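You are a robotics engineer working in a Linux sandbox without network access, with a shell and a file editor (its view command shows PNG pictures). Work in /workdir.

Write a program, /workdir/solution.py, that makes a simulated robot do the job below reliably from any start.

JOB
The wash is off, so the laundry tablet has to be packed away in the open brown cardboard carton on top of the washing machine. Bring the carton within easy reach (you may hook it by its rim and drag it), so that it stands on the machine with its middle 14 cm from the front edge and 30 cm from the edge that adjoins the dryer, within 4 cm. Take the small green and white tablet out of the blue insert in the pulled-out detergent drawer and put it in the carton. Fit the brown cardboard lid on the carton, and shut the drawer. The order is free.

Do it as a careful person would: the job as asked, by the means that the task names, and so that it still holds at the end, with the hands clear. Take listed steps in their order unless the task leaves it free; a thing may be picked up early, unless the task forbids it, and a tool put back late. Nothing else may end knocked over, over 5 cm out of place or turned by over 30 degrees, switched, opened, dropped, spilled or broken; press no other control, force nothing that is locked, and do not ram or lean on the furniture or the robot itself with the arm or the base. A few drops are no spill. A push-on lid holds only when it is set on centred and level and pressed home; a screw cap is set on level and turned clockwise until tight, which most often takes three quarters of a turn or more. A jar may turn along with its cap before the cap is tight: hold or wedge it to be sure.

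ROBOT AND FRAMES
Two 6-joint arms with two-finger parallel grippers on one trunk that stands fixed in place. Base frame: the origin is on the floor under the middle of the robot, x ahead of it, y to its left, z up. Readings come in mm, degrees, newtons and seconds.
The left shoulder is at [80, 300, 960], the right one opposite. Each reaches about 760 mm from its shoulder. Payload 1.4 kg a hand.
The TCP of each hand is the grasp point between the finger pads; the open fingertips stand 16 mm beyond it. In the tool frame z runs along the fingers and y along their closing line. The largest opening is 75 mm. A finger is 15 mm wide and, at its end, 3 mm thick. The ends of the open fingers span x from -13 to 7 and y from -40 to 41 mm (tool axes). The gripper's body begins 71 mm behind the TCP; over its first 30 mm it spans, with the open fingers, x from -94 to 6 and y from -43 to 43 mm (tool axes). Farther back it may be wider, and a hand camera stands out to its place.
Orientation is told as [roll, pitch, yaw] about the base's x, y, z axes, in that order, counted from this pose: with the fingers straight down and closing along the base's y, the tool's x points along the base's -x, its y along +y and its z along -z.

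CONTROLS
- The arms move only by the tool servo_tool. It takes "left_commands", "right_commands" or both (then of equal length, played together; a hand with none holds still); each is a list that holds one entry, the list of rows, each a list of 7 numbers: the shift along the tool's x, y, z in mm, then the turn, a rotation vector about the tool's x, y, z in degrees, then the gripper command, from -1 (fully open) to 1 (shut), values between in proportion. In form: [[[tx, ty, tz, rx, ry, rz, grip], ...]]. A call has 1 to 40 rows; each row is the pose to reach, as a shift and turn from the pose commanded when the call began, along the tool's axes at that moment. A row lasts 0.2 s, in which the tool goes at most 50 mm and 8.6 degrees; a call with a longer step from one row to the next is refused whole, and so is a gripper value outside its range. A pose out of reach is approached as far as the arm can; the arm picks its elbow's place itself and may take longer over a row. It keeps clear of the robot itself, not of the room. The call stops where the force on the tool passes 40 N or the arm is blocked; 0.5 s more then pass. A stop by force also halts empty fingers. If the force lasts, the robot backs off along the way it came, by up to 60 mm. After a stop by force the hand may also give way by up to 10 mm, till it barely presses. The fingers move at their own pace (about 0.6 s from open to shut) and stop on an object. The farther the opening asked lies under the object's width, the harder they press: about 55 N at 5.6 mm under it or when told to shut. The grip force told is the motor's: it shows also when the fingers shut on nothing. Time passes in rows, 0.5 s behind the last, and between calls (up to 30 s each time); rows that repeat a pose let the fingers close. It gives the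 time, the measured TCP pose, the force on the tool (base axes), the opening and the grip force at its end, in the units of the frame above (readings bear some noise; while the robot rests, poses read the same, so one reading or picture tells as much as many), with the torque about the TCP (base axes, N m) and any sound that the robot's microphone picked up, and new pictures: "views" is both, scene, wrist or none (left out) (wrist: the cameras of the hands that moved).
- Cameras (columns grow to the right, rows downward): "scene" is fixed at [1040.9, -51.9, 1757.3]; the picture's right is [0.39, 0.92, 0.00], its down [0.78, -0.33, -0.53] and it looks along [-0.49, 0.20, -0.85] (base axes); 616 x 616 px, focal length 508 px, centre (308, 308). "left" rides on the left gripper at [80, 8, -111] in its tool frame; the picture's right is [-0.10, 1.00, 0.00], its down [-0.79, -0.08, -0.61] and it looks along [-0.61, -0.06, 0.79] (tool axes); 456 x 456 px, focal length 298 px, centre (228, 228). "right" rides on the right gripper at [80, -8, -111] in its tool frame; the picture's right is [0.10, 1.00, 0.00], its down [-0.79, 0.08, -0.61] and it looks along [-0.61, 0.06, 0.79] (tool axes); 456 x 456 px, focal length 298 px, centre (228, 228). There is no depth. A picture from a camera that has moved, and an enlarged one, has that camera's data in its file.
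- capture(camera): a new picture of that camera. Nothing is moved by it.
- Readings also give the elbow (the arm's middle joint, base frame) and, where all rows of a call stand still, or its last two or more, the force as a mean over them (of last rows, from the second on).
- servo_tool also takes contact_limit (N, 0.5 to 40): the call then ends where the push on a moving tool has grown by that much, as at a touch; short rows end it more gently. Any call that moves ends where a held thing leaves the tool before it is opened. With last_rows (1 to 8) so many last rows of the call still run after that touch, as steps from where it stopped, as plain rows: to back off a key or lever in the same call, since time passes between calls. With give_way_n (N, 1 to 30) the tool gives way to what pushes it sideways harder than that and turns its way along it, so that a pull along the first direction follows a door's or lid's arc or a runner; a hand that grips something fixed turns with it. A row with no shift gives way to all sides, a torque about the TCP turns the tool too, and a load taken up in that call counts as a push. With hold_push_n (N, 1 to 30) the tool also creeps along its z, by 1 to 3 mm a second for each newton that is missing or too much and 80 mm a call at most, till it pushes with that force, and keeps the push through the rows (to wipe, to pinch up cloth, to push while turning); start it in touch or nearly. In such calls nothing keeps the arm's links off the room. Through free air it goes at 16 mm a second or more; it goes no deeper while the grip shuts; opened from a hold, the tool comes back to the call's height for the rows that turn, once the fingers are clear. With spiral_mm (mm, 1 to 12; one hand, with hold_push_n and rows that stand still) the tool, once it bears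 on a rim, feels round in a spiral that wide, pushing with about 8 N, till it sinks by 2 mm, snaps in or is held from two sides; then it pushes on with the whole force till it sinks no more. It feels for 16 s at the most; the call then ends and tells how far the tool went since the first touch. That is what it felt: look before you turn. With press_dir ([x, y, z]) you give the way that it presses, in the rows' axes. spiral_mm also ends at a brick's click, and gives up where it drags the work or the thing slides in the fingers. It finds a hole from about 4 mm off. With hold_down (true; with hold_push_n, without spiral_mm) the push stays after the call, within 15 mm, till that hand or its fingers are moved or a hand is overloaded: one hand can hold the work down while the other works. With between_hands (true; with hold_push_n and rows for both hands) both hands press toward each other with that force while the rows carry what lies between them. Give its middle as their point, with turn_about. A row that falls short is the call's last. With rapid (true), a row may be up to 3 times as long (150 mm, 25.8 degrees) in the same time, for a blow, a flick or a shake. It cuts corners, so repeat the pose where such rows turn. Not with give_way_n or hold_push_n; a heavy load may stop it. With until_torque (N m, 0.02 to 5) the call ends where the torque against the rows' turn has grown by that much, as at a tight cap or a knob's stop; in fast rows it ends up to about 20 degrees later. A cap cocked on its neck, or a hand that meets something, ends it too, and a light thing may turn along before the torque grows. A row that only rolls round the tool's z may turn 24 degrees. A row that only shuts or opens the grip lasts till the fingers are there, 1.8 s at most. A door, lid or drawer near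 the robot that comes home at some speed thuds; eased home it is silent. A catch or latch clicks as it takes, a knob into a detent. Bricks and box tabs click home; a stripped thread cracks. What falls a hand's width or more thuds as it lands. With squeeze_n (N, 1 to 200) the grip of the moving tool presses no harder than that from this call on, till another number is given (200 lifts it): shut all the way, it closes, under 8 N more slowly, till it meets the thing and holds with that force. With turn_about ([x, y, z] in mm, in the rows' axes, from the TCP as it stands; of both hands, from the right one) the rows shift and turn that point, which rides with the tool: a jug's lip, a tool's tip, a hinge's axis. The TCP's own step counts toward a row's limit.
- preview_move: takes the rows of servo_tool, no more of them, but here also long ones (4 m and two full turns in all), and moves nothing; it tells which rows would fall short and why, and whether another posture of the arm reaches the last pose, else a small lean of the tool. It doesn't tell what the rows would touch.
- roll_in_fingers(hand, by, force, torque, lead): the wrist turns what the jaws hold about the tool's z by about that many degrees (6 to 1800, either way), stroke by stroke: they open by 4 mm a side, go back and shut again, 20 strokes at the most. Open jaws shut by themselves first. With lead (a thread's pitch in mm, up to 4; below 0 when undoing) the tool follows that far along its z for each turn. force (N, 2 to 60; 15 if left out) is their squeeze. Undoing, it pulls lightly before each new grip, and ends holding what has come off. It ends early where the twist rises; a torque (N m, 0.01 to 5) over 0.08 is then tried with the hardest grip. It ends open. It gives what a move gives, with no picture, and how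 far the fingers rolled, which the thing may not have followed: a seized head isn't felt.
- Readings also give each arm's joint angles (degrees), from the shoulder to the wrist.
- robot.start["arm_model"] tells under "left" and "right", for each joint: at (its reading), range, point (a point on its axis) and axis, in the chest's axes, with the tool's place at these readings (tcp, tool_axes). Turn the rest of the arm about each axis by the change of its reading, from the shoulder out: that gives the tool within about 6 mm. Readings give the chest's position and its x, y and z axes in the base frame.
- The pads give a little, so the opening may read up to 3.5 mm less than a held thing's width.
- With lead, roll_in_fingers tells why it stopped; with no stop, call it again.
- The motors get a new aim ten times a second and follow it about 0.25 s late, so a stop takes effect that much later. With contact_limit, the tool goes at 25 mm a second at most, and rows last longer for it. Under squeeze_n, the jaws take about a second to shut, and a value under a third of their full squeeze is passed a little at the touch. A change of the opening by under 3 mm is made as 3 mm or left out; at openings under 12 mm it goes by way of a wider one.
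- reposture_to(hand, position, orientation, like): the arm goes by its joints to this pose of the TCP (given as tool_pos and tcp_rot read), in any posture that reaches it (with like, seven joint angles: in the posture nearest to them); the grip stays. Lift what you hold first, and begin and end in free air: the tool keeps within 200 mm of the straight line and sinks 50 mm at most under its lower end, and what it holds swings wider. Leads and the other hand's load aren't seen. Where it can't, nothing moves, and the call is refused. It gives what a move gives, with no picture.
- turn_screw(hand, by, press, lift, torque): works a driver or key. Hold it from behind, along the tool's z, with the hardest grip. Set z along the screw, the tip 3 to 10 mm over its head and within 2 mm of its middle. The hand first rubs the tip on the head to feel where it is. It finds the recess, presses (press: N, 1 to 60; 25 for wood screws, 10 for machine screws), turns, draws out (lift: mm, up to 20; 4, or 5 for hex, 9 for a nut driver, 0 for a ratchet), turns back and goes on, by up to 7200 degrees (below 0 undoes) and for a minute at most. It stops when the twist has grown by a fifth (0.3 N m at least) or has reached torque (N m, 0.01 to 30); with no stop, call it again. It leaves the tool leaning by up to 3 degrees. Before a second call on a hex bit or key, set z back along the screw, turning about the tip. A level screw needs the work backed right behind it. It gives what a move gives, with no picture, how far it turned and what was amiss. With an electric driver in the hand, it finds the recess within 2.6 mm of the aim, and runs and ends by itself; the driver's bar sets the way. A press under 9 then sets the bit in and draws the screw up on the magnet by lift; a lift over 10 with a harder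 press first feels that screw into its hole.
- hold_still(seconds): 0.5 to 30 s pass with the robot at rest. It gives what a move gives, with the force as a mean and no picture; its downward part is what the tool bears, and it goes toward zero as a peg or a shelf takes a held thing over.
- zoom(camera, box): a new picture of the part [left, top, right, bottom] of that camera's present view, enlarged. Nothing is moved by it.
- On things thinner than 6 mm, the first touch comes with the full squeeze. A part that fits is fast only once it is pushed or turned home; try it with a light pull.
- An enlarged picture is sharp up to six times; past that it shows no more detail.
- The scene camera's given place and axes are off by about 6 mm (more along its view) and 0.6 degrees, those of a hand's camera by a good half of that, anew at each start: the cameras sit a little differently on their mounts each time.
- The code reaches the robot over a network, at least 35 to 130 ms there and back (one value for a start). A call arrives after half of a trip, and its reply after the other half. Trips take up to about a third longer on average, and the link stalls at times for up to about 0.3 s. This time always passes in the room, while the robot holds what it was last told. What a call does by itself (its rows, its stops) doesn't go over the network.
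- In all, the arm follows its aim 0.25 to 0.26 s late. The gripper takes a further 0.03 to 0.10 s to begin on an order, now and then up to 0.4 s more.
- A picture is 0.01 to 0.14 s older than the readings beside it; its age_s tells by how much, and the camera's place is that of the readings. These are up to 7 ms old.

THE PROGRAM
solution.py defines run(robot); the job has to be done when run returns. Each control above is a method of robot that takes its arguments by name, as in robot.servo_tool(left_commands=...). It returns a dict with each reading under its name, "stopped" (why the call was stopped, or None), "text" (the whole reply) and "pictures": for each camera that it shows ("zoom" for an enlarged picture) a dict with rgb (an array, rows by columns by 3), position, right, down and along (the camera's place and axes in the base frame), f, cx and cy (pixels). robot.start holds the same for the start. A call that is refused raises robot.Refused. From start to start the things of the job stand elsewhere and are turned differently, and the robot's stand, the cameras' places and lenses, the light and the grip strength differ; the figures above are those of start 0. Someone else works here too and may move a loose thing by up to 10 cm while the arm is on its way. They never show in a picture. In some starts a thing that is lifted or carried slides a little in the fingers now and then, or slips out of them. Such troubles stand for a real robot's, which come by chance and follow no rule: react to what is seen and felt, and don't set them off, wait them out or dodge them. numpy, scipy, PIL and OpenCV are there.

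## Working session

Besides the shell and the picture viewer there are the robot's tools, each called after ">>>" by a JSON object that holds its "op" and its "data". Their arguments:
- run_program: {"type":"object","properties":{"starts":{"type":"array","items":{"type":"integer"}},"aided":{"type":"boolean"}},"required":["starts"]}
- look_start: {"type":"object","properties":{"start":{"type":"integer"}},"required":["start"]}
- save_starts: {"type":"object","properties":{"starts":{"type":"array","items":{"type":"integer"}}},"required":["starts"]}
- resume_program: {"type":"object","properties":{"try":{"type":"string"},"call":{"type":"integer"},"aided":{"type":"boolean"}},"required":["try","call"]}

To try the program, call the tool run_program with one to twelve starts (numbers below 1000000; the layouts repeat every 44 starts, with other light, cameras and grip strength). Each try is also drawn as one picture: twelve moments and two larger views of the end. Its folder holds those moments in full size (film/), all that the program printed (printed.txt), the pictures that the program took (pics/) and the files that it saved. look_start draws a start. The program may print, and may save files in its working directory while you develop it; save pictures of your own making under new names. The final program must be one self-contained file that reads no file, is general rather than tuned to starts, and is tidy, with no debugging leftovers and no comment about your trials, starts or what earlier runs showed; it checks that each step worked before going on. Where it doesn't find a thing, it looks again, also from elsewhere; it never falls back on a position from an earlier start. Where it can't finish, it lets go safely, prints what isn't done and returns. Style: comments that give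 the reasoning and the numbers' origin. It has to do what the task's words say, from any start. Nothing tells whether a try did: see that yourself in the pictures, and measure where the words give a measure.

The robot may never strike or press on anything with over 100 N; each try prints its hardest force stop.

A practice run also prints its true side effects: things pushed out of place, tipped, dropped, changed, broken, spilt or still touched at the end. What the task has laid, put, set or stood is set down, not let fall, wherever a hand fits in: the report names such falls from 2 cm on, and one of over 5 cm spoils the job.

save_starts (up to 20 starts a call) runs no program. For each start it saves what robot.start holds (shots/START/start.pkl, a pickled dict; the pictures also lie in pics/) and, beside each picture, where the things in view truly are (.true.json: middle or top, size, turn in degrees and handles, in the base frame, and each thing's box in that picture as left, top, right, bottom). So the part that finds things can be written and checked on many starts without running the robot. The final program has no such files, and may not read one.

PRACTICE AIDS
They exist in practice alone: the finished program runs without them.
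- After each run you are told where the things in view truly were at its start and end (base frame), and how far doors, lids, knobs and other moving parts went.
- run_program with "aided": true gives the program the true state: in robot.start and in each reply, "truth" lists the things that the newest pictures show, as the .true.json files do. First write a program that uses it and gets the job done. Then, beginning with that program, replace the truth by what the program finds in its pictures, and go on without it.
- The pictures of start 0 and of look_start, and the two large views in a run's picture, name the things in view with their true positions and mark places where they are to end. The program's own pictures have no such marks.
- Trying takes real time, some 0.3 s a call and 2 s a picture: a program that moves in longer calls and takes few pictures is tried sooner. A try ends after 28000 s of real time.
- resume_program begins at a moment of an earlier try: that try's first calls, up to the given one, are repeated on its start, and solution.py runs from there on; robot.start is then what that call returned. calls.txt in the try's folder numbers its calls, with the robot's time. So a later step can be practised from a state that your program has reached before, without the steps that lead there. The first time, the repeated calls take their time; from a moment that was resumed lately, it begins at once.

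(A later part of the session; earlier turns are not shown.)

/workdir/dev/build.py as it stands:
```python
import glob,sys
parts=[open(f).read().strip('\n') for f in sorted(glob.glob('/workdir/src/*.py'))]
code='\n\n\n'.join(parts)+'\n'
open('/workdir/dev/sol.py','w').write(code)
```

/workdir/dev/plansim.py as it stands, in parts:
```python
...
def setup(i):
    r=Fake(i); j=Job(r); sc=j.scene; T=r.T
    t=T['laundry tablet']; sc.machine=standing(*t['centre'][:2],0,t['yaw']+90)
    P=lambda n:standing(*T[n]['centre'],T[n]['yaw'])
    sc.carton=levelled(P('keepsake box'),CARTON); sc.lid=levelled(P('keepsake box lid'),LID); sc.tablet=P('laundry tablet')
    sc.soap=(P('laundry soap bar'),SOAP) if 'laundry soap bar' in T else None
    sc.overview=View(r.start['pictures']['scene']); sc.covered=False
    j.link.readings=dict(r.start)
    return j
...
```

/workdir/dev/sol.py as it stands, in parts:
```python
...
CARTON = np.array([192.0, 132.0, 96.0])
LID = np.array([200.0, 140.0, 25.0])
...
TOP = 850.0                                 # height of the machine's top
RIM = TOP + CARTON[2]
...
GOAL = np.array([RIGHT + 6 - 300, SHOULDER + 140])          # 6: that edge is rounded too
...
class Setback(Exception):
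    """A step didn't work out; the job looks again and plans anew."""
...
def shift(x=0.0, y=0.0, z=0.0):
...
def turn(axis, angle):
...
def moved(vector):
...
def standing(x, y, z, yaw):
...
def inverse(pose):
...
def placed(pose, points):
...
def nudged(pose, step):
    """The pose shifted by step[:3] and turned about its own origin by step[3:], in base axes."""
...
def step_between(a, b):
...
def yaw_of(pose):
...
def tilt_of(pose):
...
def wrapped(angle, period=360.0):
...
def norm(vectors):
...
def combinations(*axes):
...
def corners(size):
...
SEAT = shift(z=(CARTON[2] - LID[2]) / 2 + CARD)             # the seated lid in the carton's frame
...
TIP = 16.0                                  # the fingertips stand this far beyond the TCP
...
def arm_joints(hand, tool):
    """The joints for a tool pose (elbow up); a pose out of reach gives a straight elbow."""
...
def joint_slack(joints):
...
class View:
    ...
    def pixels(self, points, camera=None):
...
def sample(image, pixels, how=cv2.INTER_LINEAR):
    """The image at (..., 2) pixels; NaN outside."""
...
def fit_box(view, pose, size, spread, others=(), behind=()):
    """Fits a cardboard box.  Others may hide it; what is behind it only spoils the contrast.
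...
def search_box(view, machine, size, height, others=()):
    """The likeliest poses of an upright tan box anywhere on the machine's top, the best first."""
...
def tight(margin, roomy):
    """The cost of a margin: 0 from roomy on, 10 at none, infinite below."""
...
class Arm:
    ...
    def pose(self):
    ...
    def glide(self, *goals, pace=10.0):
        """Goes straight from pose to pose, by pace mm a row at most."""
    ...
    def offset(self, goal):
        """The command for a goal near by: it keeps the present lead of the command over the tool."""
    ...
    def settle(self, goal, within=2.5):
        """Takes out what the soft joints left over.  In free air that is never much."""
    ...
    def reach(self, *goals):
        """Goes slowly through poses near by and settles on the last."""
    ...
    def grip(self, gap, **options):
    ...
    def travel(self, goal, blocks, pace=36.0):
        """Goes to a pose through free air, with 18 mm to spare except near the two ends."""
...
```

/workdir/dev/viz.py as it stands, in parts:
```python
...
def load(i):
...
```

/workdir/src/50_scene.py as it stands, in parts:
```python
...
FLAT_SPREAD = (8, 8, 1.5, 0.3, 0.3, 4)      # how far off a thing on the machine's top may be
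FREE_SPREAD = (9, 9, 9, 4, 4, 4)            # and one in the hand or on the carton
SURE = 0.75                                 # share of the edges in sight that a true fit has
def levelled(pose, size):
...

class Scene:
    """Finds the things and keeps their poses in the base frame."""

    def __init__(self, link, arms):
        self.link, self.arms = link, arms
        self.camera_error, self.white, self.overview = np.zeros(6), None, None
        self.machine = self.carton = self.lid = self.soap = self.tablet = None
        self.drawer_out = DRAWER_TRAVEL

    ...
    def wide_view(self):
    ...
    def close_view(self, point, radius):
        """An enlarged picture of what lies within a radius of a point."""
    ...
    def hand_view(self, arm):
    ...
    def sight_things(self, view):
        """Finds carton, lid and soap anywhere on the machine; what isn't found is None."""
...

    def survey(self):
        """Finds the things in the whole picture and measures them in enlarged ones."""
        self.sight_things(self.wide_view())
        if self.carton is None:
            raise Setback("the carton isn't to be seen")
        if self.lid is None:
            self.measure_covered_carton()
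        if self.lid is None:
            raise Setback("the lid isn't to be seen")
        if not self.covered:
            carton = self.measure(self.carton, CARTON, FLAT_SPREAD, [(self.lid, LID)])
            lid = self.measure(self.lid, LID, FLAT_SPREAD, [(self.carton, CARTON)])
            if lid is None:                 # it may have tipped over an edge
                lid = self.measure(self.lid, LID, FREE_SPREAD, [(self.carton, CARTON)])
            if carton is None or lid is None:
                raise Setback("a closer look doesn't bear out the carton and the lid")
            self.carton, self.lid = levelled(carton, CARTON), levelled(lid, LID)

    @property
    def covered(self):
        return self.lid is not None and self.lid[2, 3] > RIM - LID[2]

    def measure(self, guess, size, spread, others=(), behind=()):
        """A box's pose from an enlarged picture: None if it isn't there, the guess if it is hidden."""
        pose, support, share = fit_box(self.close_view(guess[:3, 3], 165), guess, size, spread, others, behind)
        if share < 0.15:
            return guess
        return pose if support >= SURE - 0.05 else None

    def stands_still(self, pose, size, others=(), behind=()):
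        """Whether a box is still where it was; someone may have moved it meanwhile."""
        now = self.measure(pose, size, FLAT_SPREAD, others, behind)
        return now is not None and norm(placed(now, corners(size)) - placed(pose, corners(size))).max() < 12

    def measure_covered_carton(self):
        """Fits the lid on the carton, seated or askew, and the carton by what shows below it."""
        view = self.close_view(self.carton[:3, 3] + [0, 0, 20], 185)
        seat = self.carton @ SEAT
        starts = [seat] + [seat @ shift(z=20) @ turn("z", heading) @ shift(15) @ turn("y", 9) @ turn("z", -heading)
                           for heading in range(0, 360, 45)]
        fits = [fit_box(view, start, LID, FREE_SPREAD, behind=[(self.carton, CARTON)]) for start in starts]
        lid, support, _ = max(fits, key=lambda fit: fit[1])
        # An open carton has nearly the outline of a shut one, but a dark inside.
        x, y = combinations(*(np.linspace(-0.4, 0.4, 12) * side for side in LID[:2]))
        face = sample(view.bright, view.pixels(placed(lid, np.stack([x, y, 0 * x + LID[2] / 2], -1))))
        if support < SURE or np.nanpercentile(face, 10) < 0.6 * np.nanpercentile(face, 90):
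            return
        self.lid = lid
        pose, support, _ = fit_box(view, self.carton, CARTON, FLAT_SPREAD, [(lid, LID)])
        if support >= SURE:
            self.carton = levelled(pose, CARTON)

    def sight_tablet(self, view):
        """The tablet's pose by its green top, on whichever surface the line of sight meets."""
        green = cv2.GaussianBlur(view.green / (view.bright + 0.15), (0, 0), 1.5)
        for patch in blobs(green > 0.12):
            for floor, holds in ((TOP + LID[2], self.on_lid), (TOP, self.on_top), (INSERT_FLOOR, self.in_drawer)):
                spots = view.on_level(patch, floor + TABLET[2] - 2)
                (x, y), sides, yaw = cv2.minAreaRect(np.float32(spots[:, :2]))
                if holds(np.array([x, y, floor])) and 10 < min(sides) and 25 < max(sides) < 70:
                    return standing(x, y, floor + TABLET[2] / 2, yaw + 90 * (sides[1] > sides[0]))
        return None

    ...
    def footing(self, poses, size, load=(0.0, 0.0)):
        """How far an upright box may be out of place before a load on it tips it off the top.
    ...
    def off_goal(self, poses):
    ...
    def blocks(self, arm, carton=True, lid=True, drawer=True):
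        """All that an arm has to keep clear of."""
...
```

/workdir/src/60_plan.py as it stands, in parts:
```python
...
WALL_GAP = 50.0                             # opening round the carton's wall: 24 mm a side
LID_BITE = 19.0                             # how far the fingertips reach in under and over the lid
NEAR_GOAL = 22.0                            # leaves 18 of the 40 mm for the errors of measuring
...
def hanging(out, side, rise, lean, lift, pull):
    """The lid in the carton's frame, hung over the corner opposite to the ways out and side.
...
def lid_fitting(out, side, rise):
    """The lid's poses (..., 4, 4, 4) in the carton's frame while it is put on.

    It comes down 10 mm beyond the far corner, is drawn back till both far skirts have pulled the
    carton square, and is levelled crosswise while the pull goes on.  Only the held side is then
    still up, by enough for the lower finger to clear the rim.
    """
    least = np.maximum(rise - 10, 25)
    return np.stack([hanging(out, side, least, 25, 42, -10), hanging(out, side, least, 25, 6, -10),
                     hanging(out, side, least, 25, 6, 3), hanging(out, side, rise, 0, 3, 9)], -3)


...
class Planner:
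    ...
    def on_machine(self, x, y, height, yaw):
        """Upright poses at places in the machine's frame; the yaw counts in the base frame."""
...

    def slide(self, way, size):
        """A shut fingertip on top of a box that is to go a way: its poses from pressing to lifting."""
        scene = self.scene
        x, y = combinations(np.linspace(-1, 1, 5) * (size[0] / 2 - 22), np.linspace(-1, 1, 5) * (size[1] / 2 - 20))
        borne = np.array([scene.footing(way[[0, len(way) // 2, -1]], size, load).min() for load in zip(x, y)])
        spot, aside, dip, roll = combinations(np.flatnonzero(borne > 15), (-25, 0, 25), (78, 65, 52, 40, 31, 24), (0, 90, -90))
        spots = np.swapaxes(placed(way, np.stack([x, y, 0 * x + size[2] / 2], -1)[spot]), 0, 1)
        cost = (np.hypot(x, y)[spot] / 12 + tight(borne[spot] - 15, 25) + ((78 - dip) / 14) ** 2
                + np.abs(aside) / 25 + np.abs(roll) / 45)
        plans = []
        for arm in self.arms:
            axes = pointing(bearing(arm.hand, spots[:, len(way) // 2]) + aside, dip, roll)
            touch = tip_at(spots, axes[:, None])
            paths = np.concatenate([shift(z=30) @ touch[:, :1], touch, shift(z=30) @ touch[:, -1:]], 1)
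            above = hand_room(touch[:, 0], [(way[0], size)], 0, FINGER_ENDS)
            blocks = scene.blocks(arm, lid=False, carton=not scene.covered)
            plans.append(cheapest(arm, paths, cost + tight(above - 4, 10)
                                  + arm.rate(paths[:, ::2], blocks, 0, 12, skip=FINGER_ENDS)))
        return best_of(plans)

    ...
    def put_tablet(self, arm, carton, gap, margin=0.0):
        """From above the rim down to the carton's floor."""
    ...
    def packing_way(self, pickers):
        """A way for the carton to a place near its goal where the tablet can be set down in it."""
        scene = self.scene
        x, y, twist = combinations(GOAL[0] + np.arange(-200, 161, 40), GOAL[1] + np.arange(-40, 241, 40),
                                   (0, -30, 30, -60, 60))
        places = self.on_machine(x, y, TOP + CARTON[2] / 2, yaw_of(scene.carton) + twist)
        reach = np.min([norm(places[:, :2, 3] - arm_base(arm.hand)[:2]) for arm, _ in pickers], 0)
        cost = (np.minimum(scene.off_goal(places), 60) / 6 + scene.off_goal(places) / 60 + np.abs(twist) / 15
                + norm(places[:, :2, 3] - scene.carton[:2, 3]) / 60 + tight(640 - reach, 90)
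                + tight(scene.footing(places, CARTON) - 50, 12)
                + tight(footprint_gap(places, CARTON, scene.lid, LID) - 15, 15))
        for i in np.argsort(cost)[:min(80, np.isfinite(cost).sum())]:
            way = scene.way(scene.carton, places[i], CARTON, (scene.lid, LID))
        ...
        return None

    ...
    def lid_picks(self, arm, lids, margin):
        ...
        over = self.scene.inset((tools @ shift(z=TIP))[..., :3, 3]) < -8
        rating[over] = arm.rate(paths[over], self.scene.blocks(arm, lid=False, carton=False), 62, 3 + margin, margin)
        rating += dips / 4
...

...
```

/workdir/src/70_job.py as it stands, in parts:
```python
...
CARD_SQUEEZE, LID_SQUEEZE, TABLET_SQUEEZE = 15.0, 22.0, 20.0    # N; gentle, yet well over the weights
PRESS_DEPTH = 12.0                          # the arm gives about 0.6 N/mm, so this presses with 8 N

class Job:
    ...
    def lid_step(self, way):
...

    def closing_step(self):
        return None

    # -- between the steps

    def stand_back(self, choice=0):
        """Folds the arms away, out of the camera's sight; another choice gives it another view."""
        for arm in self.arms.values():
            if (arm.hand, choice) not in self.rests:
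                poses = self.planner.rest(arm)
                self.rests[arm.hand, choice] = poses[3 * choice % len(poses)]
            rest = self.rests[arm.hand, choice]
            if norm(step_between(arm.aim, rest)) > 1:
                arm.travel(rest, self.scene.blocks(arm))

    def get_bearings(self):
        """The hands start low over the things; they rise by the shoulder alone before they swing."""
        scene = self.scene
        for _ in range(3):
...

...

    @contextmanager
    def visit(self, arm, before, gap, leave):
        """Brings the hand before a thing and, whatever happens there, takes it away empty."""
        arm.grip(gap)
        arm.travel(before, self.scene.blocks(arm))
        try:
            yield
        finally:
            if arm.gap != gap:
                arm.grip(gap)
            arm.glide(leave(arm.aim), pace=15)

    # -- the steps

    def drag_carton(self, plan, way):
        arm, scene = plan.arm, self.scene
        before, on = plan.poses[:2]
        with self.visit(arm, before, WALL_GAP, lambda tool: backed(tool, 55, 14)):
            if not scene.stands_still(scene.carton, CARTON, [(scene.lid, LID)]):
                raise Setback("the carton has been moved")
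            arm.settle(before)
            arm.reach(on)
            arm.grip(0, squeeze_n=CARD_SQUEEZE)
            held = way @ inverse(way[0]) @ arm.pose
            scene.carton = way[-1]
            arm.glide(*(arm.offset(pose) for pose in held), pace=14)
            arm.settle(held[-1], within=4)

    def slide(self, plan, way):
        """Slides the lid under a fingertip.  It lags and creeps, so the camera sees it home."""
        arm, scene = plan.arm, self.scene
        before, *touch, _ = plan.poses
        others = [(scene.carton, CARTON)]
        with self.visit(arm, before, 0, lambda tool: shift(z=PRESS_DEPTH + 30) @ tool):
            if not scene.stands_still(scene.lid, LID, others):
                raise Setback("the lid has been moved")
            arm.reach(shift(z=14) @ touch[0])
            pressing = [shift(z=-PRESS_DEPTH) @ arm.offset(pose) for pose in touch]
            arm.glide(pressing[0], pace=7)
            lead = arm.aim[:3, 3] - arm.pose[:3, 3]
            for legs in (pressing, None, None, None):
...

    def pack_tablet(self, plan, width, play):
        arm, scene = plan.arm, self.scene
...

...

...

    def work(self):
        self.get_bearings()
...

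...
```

View /tmp/p.png

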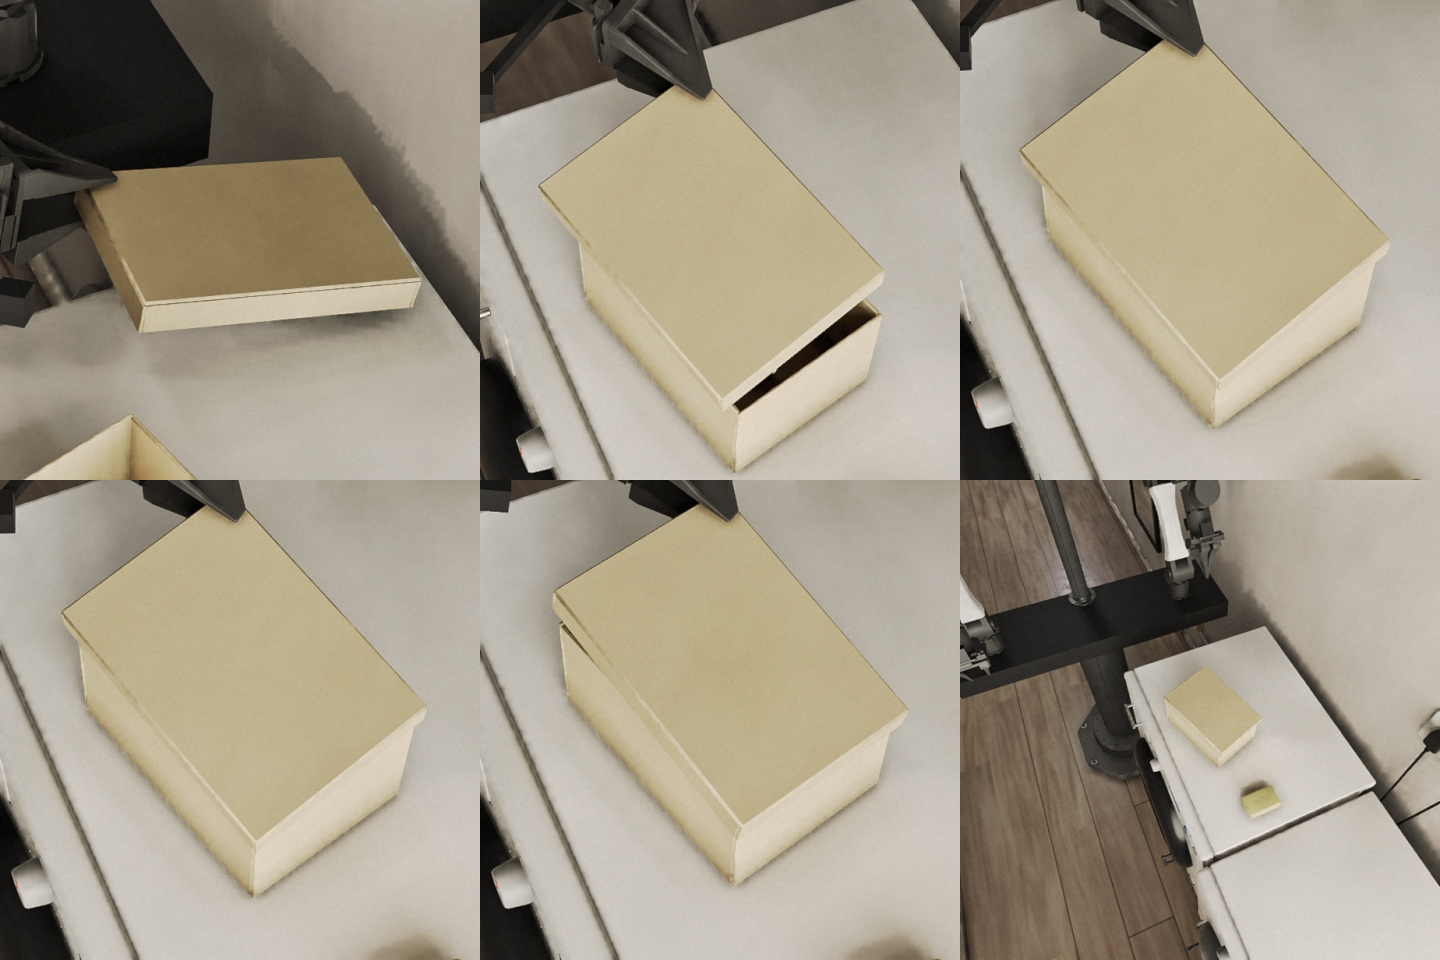

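```bash
cd /workdir && python3 - <<'EOF'
def sub(f,a,b):
    s=open(f).read(); assert a in s,(f,a); open(f,'w').write(s.replace(a,b))
f='src/50_scene.py'
s=open(f).read()
a=s.index('    def survey(self):'); b=s.index('    @property\n    def covered')
s=s[:a]+'''    def survey(self):
        """Finds the things in the whole picture and measures them in enlarged ones."""
        known = self.carton, self.lid
        self.sight_things(self.wide_view())
        if not (self.measure_apart() or self.measure_covered()):
            self.carton, self.lid = known
            raise Setback("the carton and the lid aren't both to be seen")

    def measure_apart(self):
        """Measures carton and lid where each stands on the machine; tells whether they do."""
        if self.carton is None or self.lid is None:
            return False
        carton = self.measure(self.carton, CARTON, FLAT_SPREAD, [(self.lid, LID)])
        lid = self.measure(self.lid, LID, FLAT_SPREAD, [(self.carton, CARTON)])
        if lid is None:                     # it may have tipped over an edge
            lid = self.measure(self.lid, LID, FREE_SPREAD, [(self.carton, CARTON)])
        if carton is None or lid is None:
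            return False
        self.carton, self.lid = levelled(carton, CARTON), levelled(lid, LID)
        return True

    def measure_covered(self):
        """Measures a lid on the carton, seated or askew, and the carton by what shows below it."""
        guesses = search_box(self.overview, self.machine, CARTON, TOP + CARTON[2] / 2)
        if not guesses:
            return False
        view = self.close_view(guesses[0][:3, 3] + [0, 0, 20], 195)
        fits = []
        for carton in guesses[:2]:
            seat = carton @ SEAT
            for start in [seat] + [seat @ turn("z", way) @ shift(6, 0, 14) @ turn("y", 8) @ turn("z", -way)
                                   for way in range(0, 360, 90)]:
                lid, support, _ = fit_box(view, start, LID, FREE_SPREAD, behind=[(carton, CARTON)])
                fits.append((support, lid, carton))
        support, lid, carton = max(fits, key=lambda fit: fit[0])
        # An open carton has nearly the outline of a shut one, but a dark inside.
        x, y = combinations(*(np.linspace(-0.42, 0.42, 12) * side for side in LID[:2]))
        face = sample(view.bright, view.pixels(placed(lid, np.stack([x, y, 0 * x + LID[2] / 2], -1))))
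        if support < SURE or np.nanpercentile(face, 10) < 0.7 * np.nanpercentile(face, 90):
            return False
        carton, support, _ = fit_box(view, carton, CARTON, FLAT_SPREAD, [(lid, LID)])
        self.carton, self.lid = levelled(carton, CARTON), lid
        return support >= SURE - 0.15

'''+s[b:]
a=s.index('    def measure_covered_carton'); b=s.index('    def sight_tablet')
s=s[:a]+s[b:]
s=s.replace('''        return self.lid is not None and self.lid[2, 3] > RIM - LID[2]
''','''        return self.lid is not None and self.lid[2, 3] > RIM - 2 * LID[2]

    @property
    def seated(self):
        """With a skirt on the rim the lid leans by 5 degrees or more, or lies 23 mm too high."""
        return self.covered and tilt_of(self.lid) < 3.2 and self.lid[2, 3] < (self.carton @ SEAT)[2, 3] + 10
''')
open(f,'w').write(s)
f='src/60_plan.py'
sub(f,'GOAL[0] + np.arange(-200, 161, 40), GOAL[1] + np.arange(-40, 241, 40)','GOAL[0] + np.arange(-224, 161, 32), GOAL[1] + np.arange(-64, 241, 32)')
sub(f,'tight(scene.footing(places, CARTON) - 50, 12)','tight(scene.footing(places, CARTON) - 40, 20)')
sub(f,'hanging(out, side, rise, 0, 3, 9)','hanging(out, side, rise, 0, 0, 10)')
f='src/70_job.py'
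s=open(f).read()
s=s.replace('''    def closing_step(self):
        return None
''','''    def closing_step(self):
        scene, planner = self.scene, self.planner
        seat = scene.carton @ SEAT
        if not scene.seated:
            # A skirt rests on the rim where the lid is high; drawn that way, it drops over it.
            way = -scene.lid[:2, 2] * 10 if tilt_of(scene.lid) > 3.2 else seat[:2, 3] - scene.lid[:2, 3]
            length = 22 + max((seat[:2, 3] - scene.lid[:2, 3]) @ way / norm(way), 0)
            ends = moved(np.outer((0, 0.5, 1), [*(length * way / norm(way)), 0])) @ scene.lid
            return self.rub_lid, planner.slide(ends, LID)
        if scene.off_goal(seat) > NEAR_GOAL:
            goal = planner.on_machine(*GOAL[:, None], seat[2, 3], yaw_of(seat))[0]
            step = self.lid_step(scene.way(seat, goal, LID, None))
            if step:
                return step
        if not self.pressed:
            return self.press_lid, planner.slide(seat[None], LID)
        return None
''')
a=s.index('    def slide(self'); b=s.index('    def pack_tablet')
s=s[:a]+'''    @contextmanager
    def pressing(self, plan, depth):
        """A fingertip bears on the lid, commanded so far into it; yields the commands for its way."""
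        arm, scene = plan.arm, self.scene
        before, *touch, _ = plan.poses
        with self.visit(arm, before, 0, lambda tool: shift(z=depth + 34) @ tool):
            if not scene.lid_stands_still():
                raise Setback("the lid has been moved")
            arm.reach(shift(z=14) @ touch[0])
            commands = [shift(z=-depth) @ arm.offset(pose) for pose in touch]
            arm.glide(commands[0], pace=7)
            lead = arm.aim[:3, 3] - arm.pose[:3, 3]
            yield commands
            # The arm is still bent by the friction and would fling the lid on as the finger lifts.
            arm.glide(moved((arm.pose[:3, 3] + lead - arm.aim[:3, 3]) * [1, 1, 0]) @ arm.aim, pace=12)

    def slide(self, plan, way):
        """Slides the lid, and the carton if it is on that.  It lags, so the camera sees it home."""
        arm, scene = plan.arm, self.scene
        self.pressed = False
        with self.pressing(plan, SLIDE_DEPTH) as commands:
            for _ in range(4):
                start = arm.pose[:3, 3]
                arm.glide(*commands, pace=12)
                if not scene.follow_lid((arm.pose[:3, 3] - start) * [0.95, 0.95, 0]):
                    break
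                miss = (way[-1, :3, 3] - scene.lid[:3, 3]) * [1, 1, 0]
                if not 5 < norm(miss) < 70:
                    break
                commands = [moved(miss) @ arm.aim]

    def rub_lid(self, plan):
        with self.pressing(plan, RUB_DEPTH) as commands:
            plan.arm.glide(*commands, pace=4)

    def press_lid(self, plan):
        with self.pressing(plan, HOME_DEPTH):
            self.pressed = True

'''+s[b:]
s=s.replace('PRESS_DEPTH = 12.0                          # the arm gives about 0.6 N/mm, so this presses with 8 N','# How far a fingertip is commanded into the lid; the soft arm presses with about 0.7 N for each mm.\nRUB_DEPTH, SLIDE_DEPTH, HOME_DEPTH = 10.0, 12.0, 22.0')
a=s.index('    def pack_tablet'); b=s.index('    def work(self)')
s=s[:a]+'''    @contextmanager
    def carrying(self, arm, poses, width, squeeze):
        """Takes a thing by the poses (before, on, lifted), and puts it back if its step fails."""
        before, on, lifted = poses
        gap = arm.gap
        arm.reach(on)
        arm.grip(0, squeeze_n=squeeze)
        try:
            if abs(arm.opening - width) > 6:
                arm.grip(gap)
                arm.glide(arm.offset(before))
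                raise Setback("the fingers missed")
            arm.glide(arm.offset(lifted))
            yield
        except Setback:
            if arm.gap == 0 and abs(arm.opening - width) < 6:
                arm.travel(lifted, self.scene.blocks(arm, lid=False), pace=25)
                arm.reach(on)
                arm.grip(gap)
                arm.glide(arm.offset(before))
            raise
        finally:
            arm.load = arm.load[:0]

    def pack_tablet(self, plan, width, play):
        arm, scene = plan.arm, self.scene
        arm.grip(width + play)
        arm.travel(plan.poses[0], scene.blocks(arm))
        arm.settle(plan.poses[0])
        # The hand's camera shares the hand's error, so it tells best where the fingers must go.
        seen = scene.sight_tablet(scene.hand_view(arm))
        if seen is None:
            raise Setback("the hand's camera doesn't see the tablet")
        fix = seen[:3, 3] - scene.tablet[:3, 3]
        print("hand fix", fix.round(1), wrapped(yaw_of(seen) - yaw_of(scene.tablet), 180).round())
        above, near, on = moved(fix) @ plan.poses
        arm.reach(above, near)
        with self.carrying(arm, (above, on, above), width, TABLET_SQUEEZE):
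            arm.load = np.array([[0, 0, TIP - 7, 20.0]])
            entry, *down = self.planner.put_tablet(arm, scene.carton, width + 16).poses
            arm.travel(entry, scene.blocks(arm), pace=28)
            if not scene.carton_stands_still():
                raise Setback("the carton has been moved")
            arm.settle(entry)
            arm.reach(*down)
            self.packed = abs(arm.opening - width) < 6
            arm.grip(width + 14)
            arm.glide(*(arm.offset(pose) for pose in [*down[-2::-1], entry]), pace=12)

    def shut_drawer(self, plan):
        """Pushes the drawer in, and on till its catch is heard or the push is firm."""
        arm, scene = plan.arm, self.scene
        before, *_, home = plan.poses
        inward = scene.machine[:3, 1]
        with self.visit(arm, before, 0, lambda tool: moved(-45 * inward) @ arm.offset(arm.pose)):
            arm.settle(before)
            at_home = arm.offset(home)
            arm.glide(at_home, pace=9)
            for _ in range(14):
                # The soft arm swerves under the push, so half of that is taken out at each step.
                swerve = step_between(arm.pose, home)
                swerve[:3] -= (swerve[:3] @ inward) * inward
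                reply = arm.glide(moved(7 * inward) @ nudged(arm.aim, swerve / 2), pace=5)
                short = (home[:3, 3] - arm.pose[:3, 3]) @ inward
                print("drawer", short.round(1), (arm.force @ inward).round(1), reply.get("heard"))
                if -arm.force @ inward > DRAWER_PUSH or ("heard" in reply and short < 12):
                    break
            arm.glide(at_home)
            scene.drawer_out = 0 if short < 12 else short

    def put_lid_on(self, pick, grasp):
        arm, scene = pick.arm, self.scene
        grasps, fittings, _ = self.planner.lid_grasps
        carton = [(scene.carton, CARTON)]
        self.pressed = False
        arm.grip(LID_GAP)
        arm.travel(pick.poses[0], scene.blocks(arm))
        if not scene.lid_stands_still():
            raise Setback("the lid has been moved")
        arm.settle(pick.poses[0])
        with self.carrying(arm, pick.poses, LID[2], LID_SQUEEZE):
            lid = scene.measure(arm.pose @ inverse(grasps[grasp]), LID, (9, 9, 12, 6, 6, 5), carton)
            if lid is None:
                raise Setback("the lid isn't to be seen in the hand")
            held = inverse(arm.pose) @ lid
            print("held", step_between(inverse(grasps[grasp]), held).round(1))
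            if not scene.carton_stands_still([(lid, LID)]):
                raise Setback("the carton has been moved")
            x, y = combinations(np.linspace(-88, 88, 8), np.linspace(-58, 58, 6))
            arm.load = np.insert(placed(held, np.stack([x, y, 0 * x], -1)), 3, 15, 1)
            ways = scene.carton @ turn("z", np.array([0, 180]))[:, None] @ fittings[grasp]
            way = ways[np.argmax(joint_slack(arm_joints(arm.hand, ways @ inverse(held))).min(-1))]
            hover = way[0] @ inverse(held)
            arm.travel(hover, scene.blocks(arm, lid=False), pace=25)
            arm.settle(hover)
            # The arm's error changes with its posture, so the lid is measured again where it counts.
            lid = scene.measure(arm.pose @ held, LID, (8, 8, 8, 2.5, 2.5, 2.5), behind=carton)
            if lid is None:
                raise Setback("the lid isn't to be seen over the carton")
            print("held change", step_between(arm.pose @ held, lid).round(1))
            _, hung, drawn, level = way @ inverse(lid) @ arm.pose
            arm.reach(shift(z=22) @ hung)
            arm.reach(hung)
            arm.reach(drawn)
            arm.reach(level)
            arm.grip(34)
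            # The fingers slide out along the pull, so their friction keeps the far skirts in touch.
            pull = (way[2, :3, 3] - way[1, :3, 3]) * [1, 1, 0]
            away = pull / norm(pull) - arm.aim[:3, 2] * [1, 1, 0]
            arm.glide(moved(35 * away / norm(away)) @ arm.aim, pace=5)
            arm.glide(moved(40 * away / norm(away)) @ arm.aim, pace=15)
            scene.carton = moved(0.7 * pull) @ scene.carton
            scene.lid = scene.carton @ shift(z=12) @ SEAT

'''+s[b:]
s=s.replace("scene.stands_still(scene.carton, CARTON, [(scene.lid, LID)])","scene.carton_stands_still()")
s=s.replace("RUB_DEPTH, SLIDE_DEPTH, HOME_DEPTH = 10.0, 12.0, 22.0","RUB_DEPTH, SLIDE_DEPTH, HOME_DEPTH = 10.0, 12.0, 22.0\nDRAWER_PUSH = 29.0                          # N; a catch takes 25 at the most")
open(f,'w').write(s)
sub('src/60_plan.py','62, 3 + margin','LID_GAP, 3 + margin')
sub('src/60_plan.py','LID_BITE = 19.0','LID_GAP = 62.0                              # and round the lid\'s edge: 18 mm a side\nLID_BITE = 19.0')
f='src/50_scene.py'
s=open(f).read()
a=s.index('    def stands_still('); b=s.index('    def sight_tablet')
s=s[:a]+'''    def carton_stands_still(self, others=None):
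        """Someone else works here, so a thing is looked at again just before it is touched."""
        now = self.measure(self.carton, CARTON, FLAT_SPREAD, others or [(self.lid, LID)])
        return now is not None and displacement(now, self.carton) < 12

    def lid_now(self, spread):
        if self.covered:
            return self.measure(self.lid, LID, spread, behind=[(self.carton, CARTON)])
        return self.measure(self.lid, LID, spread, [(self.carton, CARTON)])

    def lid_stands_still(self):
        now = self.lid_now(FLAT_SPREAD)
        return now is not None and displacement(now, self.lid) < 12

    def follow_lid(self, step):
        """Measures the lid after it has slid by about that step; tells whether it was found."""
        self.lid = moved(step) @ self.lid
        if self.covered:
            self.carton = moved(step) @ self.carton
        now = self.lid_now((12, 12, 1.5, 0.3, 0.3, 7))
        if now is not None:
            self.lid = standing(*now[:2, 3], self.lid[2, 3], yaw_of(now))
        return now is not None

'''+s[b:]
s=s.replace('''class Scene:''','''def displacement(a, b):
    """How far a box's corner has gone at the most between two poses."""
    return norm(placed(a, corners(LID)) - placed(b, corners(LID))).max()


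class Scene:''')
open(f,'w').write(s)
sub('dev/plansim.py','; sc.covered=False','')
EOF
python3 dev/build.py; cd dev;  python3 plansim.py '[2,26]' | sed 's/ q\[[^]]*\]//g'
```

```text
2 1s carton(221,357,-37) lid(-35,415,-75) M[ 554. -108.] | slide 11 (-20,190,-75) l c1 dip65 | FAIL no way is found to bring tablet and carton together
26 1s carton(201,410,-3) lid(-23,469,71) M[ 554. -108.] | slide 11 (-60,230,71) l c0 dip78 | FAIL no way is found to bring tablet and carton together
```

>>> {"op": "run_program", "data": {"starts": [0,1], "aided": true}}

```text
start 0: the program ran to its end; ended at 636 s after 464 calls; force stops 0; side effects: none; picture: runs/011_start0/film.png
truly, at the start (base frame, mm): keepsake box middle [744.0, 394.0, 898.0], turned -14.0 degrees; washing machine top top [590.0, 260.0, 850.0], turned -90.0 degrees; laundry tablet middle [404.0, -58.0, 754.0], turned -90.0 degrees; keepsake box lid middle [388.0, 355.0, 862.0], turned -89.0 degrees; washing machine detergent drawer middle [404.0, -83.0, 763.0], slid to 170.0 (shut 0.0, open 170.0); detergent insert middle [404.0, -58.0, 766.0], turned 0.0 degrees; washing machine programme dial middle [582.0, 19.0, 779.0], turned to 0.0 degrees (shut 0.0, open 300.0); laundry soap bar middle [810.0, 206.0, 864.0], turned -90.0 degrees; washing machine start key middle [777.0, 27.0, 775.0], slid to -0.0 (shut 0.0, open 2.0); washing machine power key middle [832.0, 27.0, 775.0], slid to -0.0 (shut 0.0, open 2.0)
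truly, at the end (base frame, mm): keepsake box middle [567.0, 187.0, 898.0], turned 14.0 degrees; laundry tablet middle [598.0, 192.0, 862.0], turned -172.0 degrees; keepsake box lid middle [568.0, 188.0, 936.0], turned -166.0 degrees; washing machine detergent drawer middle [404.0, 87.0, 763.0], slid to -0.0 (shut 0.0, open 170.0); detergent insert middle [404.0, 113.0, 766.0], turned 0.0 degrees; washing machine programme dial middle [582.0, 19.0, 779.0], turned to 0.0 degrees (shut 0.0, open 300.0)
truly, parts that move: washing machine detergent drawer slides from 0 (shut) to 170 (open) mm: 170 at the start, -0 to 170 on the way, -0 at the end; washing machine programme dial turns from 0 (shut) to 300 (open) degrees: 0 at the start, 0 to 0 on the way, 0 at the end; washing machine start key slides from 0 (shut) to 2 (open) mm: -0 at the start, -0 to -0 on the way, -0 at the end; washing machine power key slides from 0 (shut) to 2 (open) mm: -0 at the start, -0 to -0 on the way, -0 at the end; washing machine door turns from 0 (shut) to 125 (open) degrees: 0 at the start, 0 to 0 on the way, 0 at the end; washing machine drum turns from 0 (shut) to 360 (open) degrees: 0 at the start, 0 to 0 on the way, 0 at the end
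 0.2] lid[-53.8, 26.4, -73.5, -0.0] -> slide left c14 dip65 to (-37,370,14) 1s
[207] C(164,244,14) L(111,272,14) carton[1.0, -0.0, 0.0, 0.2] lid[-53.8, 26.4, -73.5, -0.0] -> slide left c14 dip65 to (-37,370,14) 1s
[221] C(164,244,14) L(111,272,14) carton[0.8, 0.1, 0.0, 0.2] lid[-53.8, 26.4, -73.5, -0.0] -> slide left c14 dip65 to (-37,370,14) 1s
[237] C(164,244,14) L(111,272,14) carton[1.1, -0.0, 0.0, 0.2] lid[-53.9, 26.4, -73.5, -0.0] -> slide left c14 dip65 to (-37,370,14) 1s
[251] C(164,244,14) L(111,272,14) carton[1.0, 0.1, 0.0, 0.2] lid[-53.9, 26.4, -73.5, -0.0] -> slide left c14 dip65 to (-37,370,14) 1s
[267] C(164,244,14) L(111,272,14) carton[0.9, 0.1, 0.0, 0.2] lid[-53.8, 26.4, -73.5, -0.0] -> slide left c14 dip65 to (-37,370,14) 1s
[281] C(167,242,14) L(138,278,14) carton[3.2, -2.1, 0.0, -0.1] lid[-26.7, 33.0, -73.5, -0.0] -> slide left c13 dip78 to (-37,370,14) 1s
[295] C(165,244,14) L(111,272,14) carton[1.1, -0.1, 0.0, 0.2] lid[-53.9, 26.4, -73.5, -0.0] -> slide left c14 dip65 to (-37,370,14) 1s
[309] C(164,244,14) L(111,272,14) carton[0.9, 0.0, 0.0, 0.2] lid[-53.9, 26.4, -73.5, -0.0] -> slide left c14 dip65 to (-37,370,14) 1s
[325] C(164,244,14) L(111,272,14) carton[0.8, 0.0, 0.0, 0.2] lid[-53.9, 26.4, -73.5, -0.0] -> slide left c14 dip65 to (-37,370,14) 1s
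[339] C(165,244,14) L(111,272,14) carton[1.3, -0.0, 0.0, 0.2] lid[-53.9, 26.4, -73.5, -0.0] -> slide left c14 dip65 to (-37,370,14) 1s
[352] C(165,244,14) L(111,272,14) carton[1.2, -0.1, 0.0, 0.2] lid[-53.9, 26.4, -73.5, -0.0] -> slide left c14 dip65 to (-37,370,14) 1s
[365] C(164,244,14) L(111,272,14) carton[0.7, 0.0, 0.0, 0.2] lid[-53.9, 26.4, -73.5, -0.0] -> slide left c14 dip65 to (-37,370,14) 1s
[381] C(164,244,14) L(111,272,14) carton[0.6, 0.2, 0.0, 0.2] lid[-53.9, 26.4, -73.5, -0.0] -> slide left c14 dip65 to (-37,370,14) 1s
[395] C(164,244,14) L(111,272,14) carton[0.9, 0.1, 0.0, 0.2] lid[-53.9, 26.4, -73.5, -0.0] -> slide left c14 dip65 to (-37,370,14) 1s
[409] C(164,244,14) L(111,272,14) carton[0.9, 0.1, 0.0, 0.2] lid[-53.9, 26.4, -73.5, -0.0] -> slide left c14 dip65 to (-37,370,14) 1s
[423] C(164,244,14) L(111,272,14) carton[0.8, 0.1, 0.0, 0.2] lid[-53.9, 26.4, -73.5, -0.0] -> slide left c14 dip65 to (-37,370,14) 1s
[439] C(164,244,14) L(111,272,14) carton[1.0, -0.0, 0.0, 0.2] lid[-53.9, 26.4, -73.5, -0.0] -> slide left c14 dip65 to (-37,370,14) 1s
[454] C(164,244,14) L(111,272,14) carton[0.9, -0.0, 0.0, 0.2] lid[-53.9, 26.4, -73.5, -0.0] -> slide left c14 dip65 to (-37,370,14) 1s

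start 1: the program ran to its end; ended at 207 s after 122 calls; force stops 0; side effects: cufflink box lid is still touched; picture: runs/011_start1/film.png
truly, at the start (base frame, mm): keepsake box middle [743.0, 327.0, 898.0], turned 96.0 degrees; washing machine top top [640.0, 310.0, 850.0], turned -90.0 degrees; laundry tablet middle [454.0, -8.0, 754.0], turned -90.0 degrees; keepsake box lid middle [467.0, 380.0, 862.0], turned -34.0 degrees; washing machine detergent drawer middle [454.0, -33.0, 763.0], slid to 170.0 (shut 0.0, open 170.0); detergent insert middle [454.0, -8.0, 766.0], turned 0.0 degrees; washing machine programme dial middle [632.0, 69.0, 779.0], turned to 0.0 degrees (shut 0.0, open 300.0)
truly, at the end (base frame, mm): keepsake box middle [764.0, 115.0, 898.0], turned -179.0 degrees; washing machine top top [640.0, 310.0, 850.0], turned -90.0 degrees; laundry tablet middle [747.0, 104.0, 862.0], turned 5.0 degrees; keepsake box lid middle [266.0, -297.0, 948.0], turned -179.0 degrees; washing machine detergent drawer middle [454.0, 137.0, 763.0], slid to -0.0 (shut 0.0, open 170.0); detergent insert middle [454.0, 160.0, 766.0], turned 0.0 degrees
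truly, parts that move: washing machine detergent drawer slides from 0 (shut) to 170 (open) mm: 170 at the start, -0 to 170 on the way, -0 at the end; washing machine programme dial turns from 0 (shut) to 300 (open) degrees: 0 at the start, 0 to 0 on the way, 0 at the end; washing machine start key slides from 0 (shut) to 2 (open) mm: -0 at the start, -0 to -0 on the way, -0 at the end; washing machine power key slides from 0 (shut) to 2 (open) mm: -0 at the start, -0 to -0 on the way, -0 at the end; washing machine door turns from 0 (shut) to 125 (open) degrees: 0 at the start, 0 to 0 on the way, 0 at the end; washing machine drum turns from 0 (shut) to 360 (open) degrees: 0 at the start, 0 to 0 on the way, 0 at the end
[10] C(291,339,-84) L(14,392,-34) carton[0.3, 4.6, 0.0, 0.3] lid[-1.6, 4.4, 0.5, 0.3] tablet[-1.2, -0.9, 0.0, 0.4] -> drag_carton left c3 dip33 to (147,174,66) 1s
[25] C(147,178,67) L(13,389,-34) carton[-1.0, 3.8, 0.0, -0.6] lid[-1.9, 1.4, 0.5, 0.1] tablet[-1.2, -0.9, 0.0, 0.6] -> pack_tablet left c10 dip76 0s
hand fix [12.2  0.2  0. ] -8.0
[51] C(135,177,65) L(14,391,-34) carton[-1.5, 3.7, 0.0, -0.2] lid[-1.3, 3.8, 0.5, 0.3] -> shut_drawer right c5 dip20 0s
drawer 0.1 -6.7 None
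drawer -0.9 -9.8 None
drawer -2.1 -13.0 None
drawer -4.5 -16.1 thud
[65] C(136,177,65) L(13,389,-34) carton[-1.4, 3.3, 0.0, -0.3] lid[-1.9, 1.7, 0.5, 0.1] -> slide left c0 dip78 to (-57,340,-34) 1s
[81] C(136,177,65) L(-52,340,-33) carton[-1.4, 3.5, 0.0, -0.3] lid[-1.4, 4.0, 0.5, -0.3] -> drag_carton left c2 dip51 to (179,238,-55) 1s
[98] C(191,246,-53) L(-51,338,-33) carton[-1.0, 3.8, 0.0, -0.1] lid[-0.6, 2.0, 0.5, -0.0] -> put_lid_on right c11 dip12 1s
held [-2.4 14.2  7.6  2.5 -1.3 -0.1]
setback: something holds the hand back
setback: no way is found to put the lid on
setback: the carton and the lid aren't both to be seen
```

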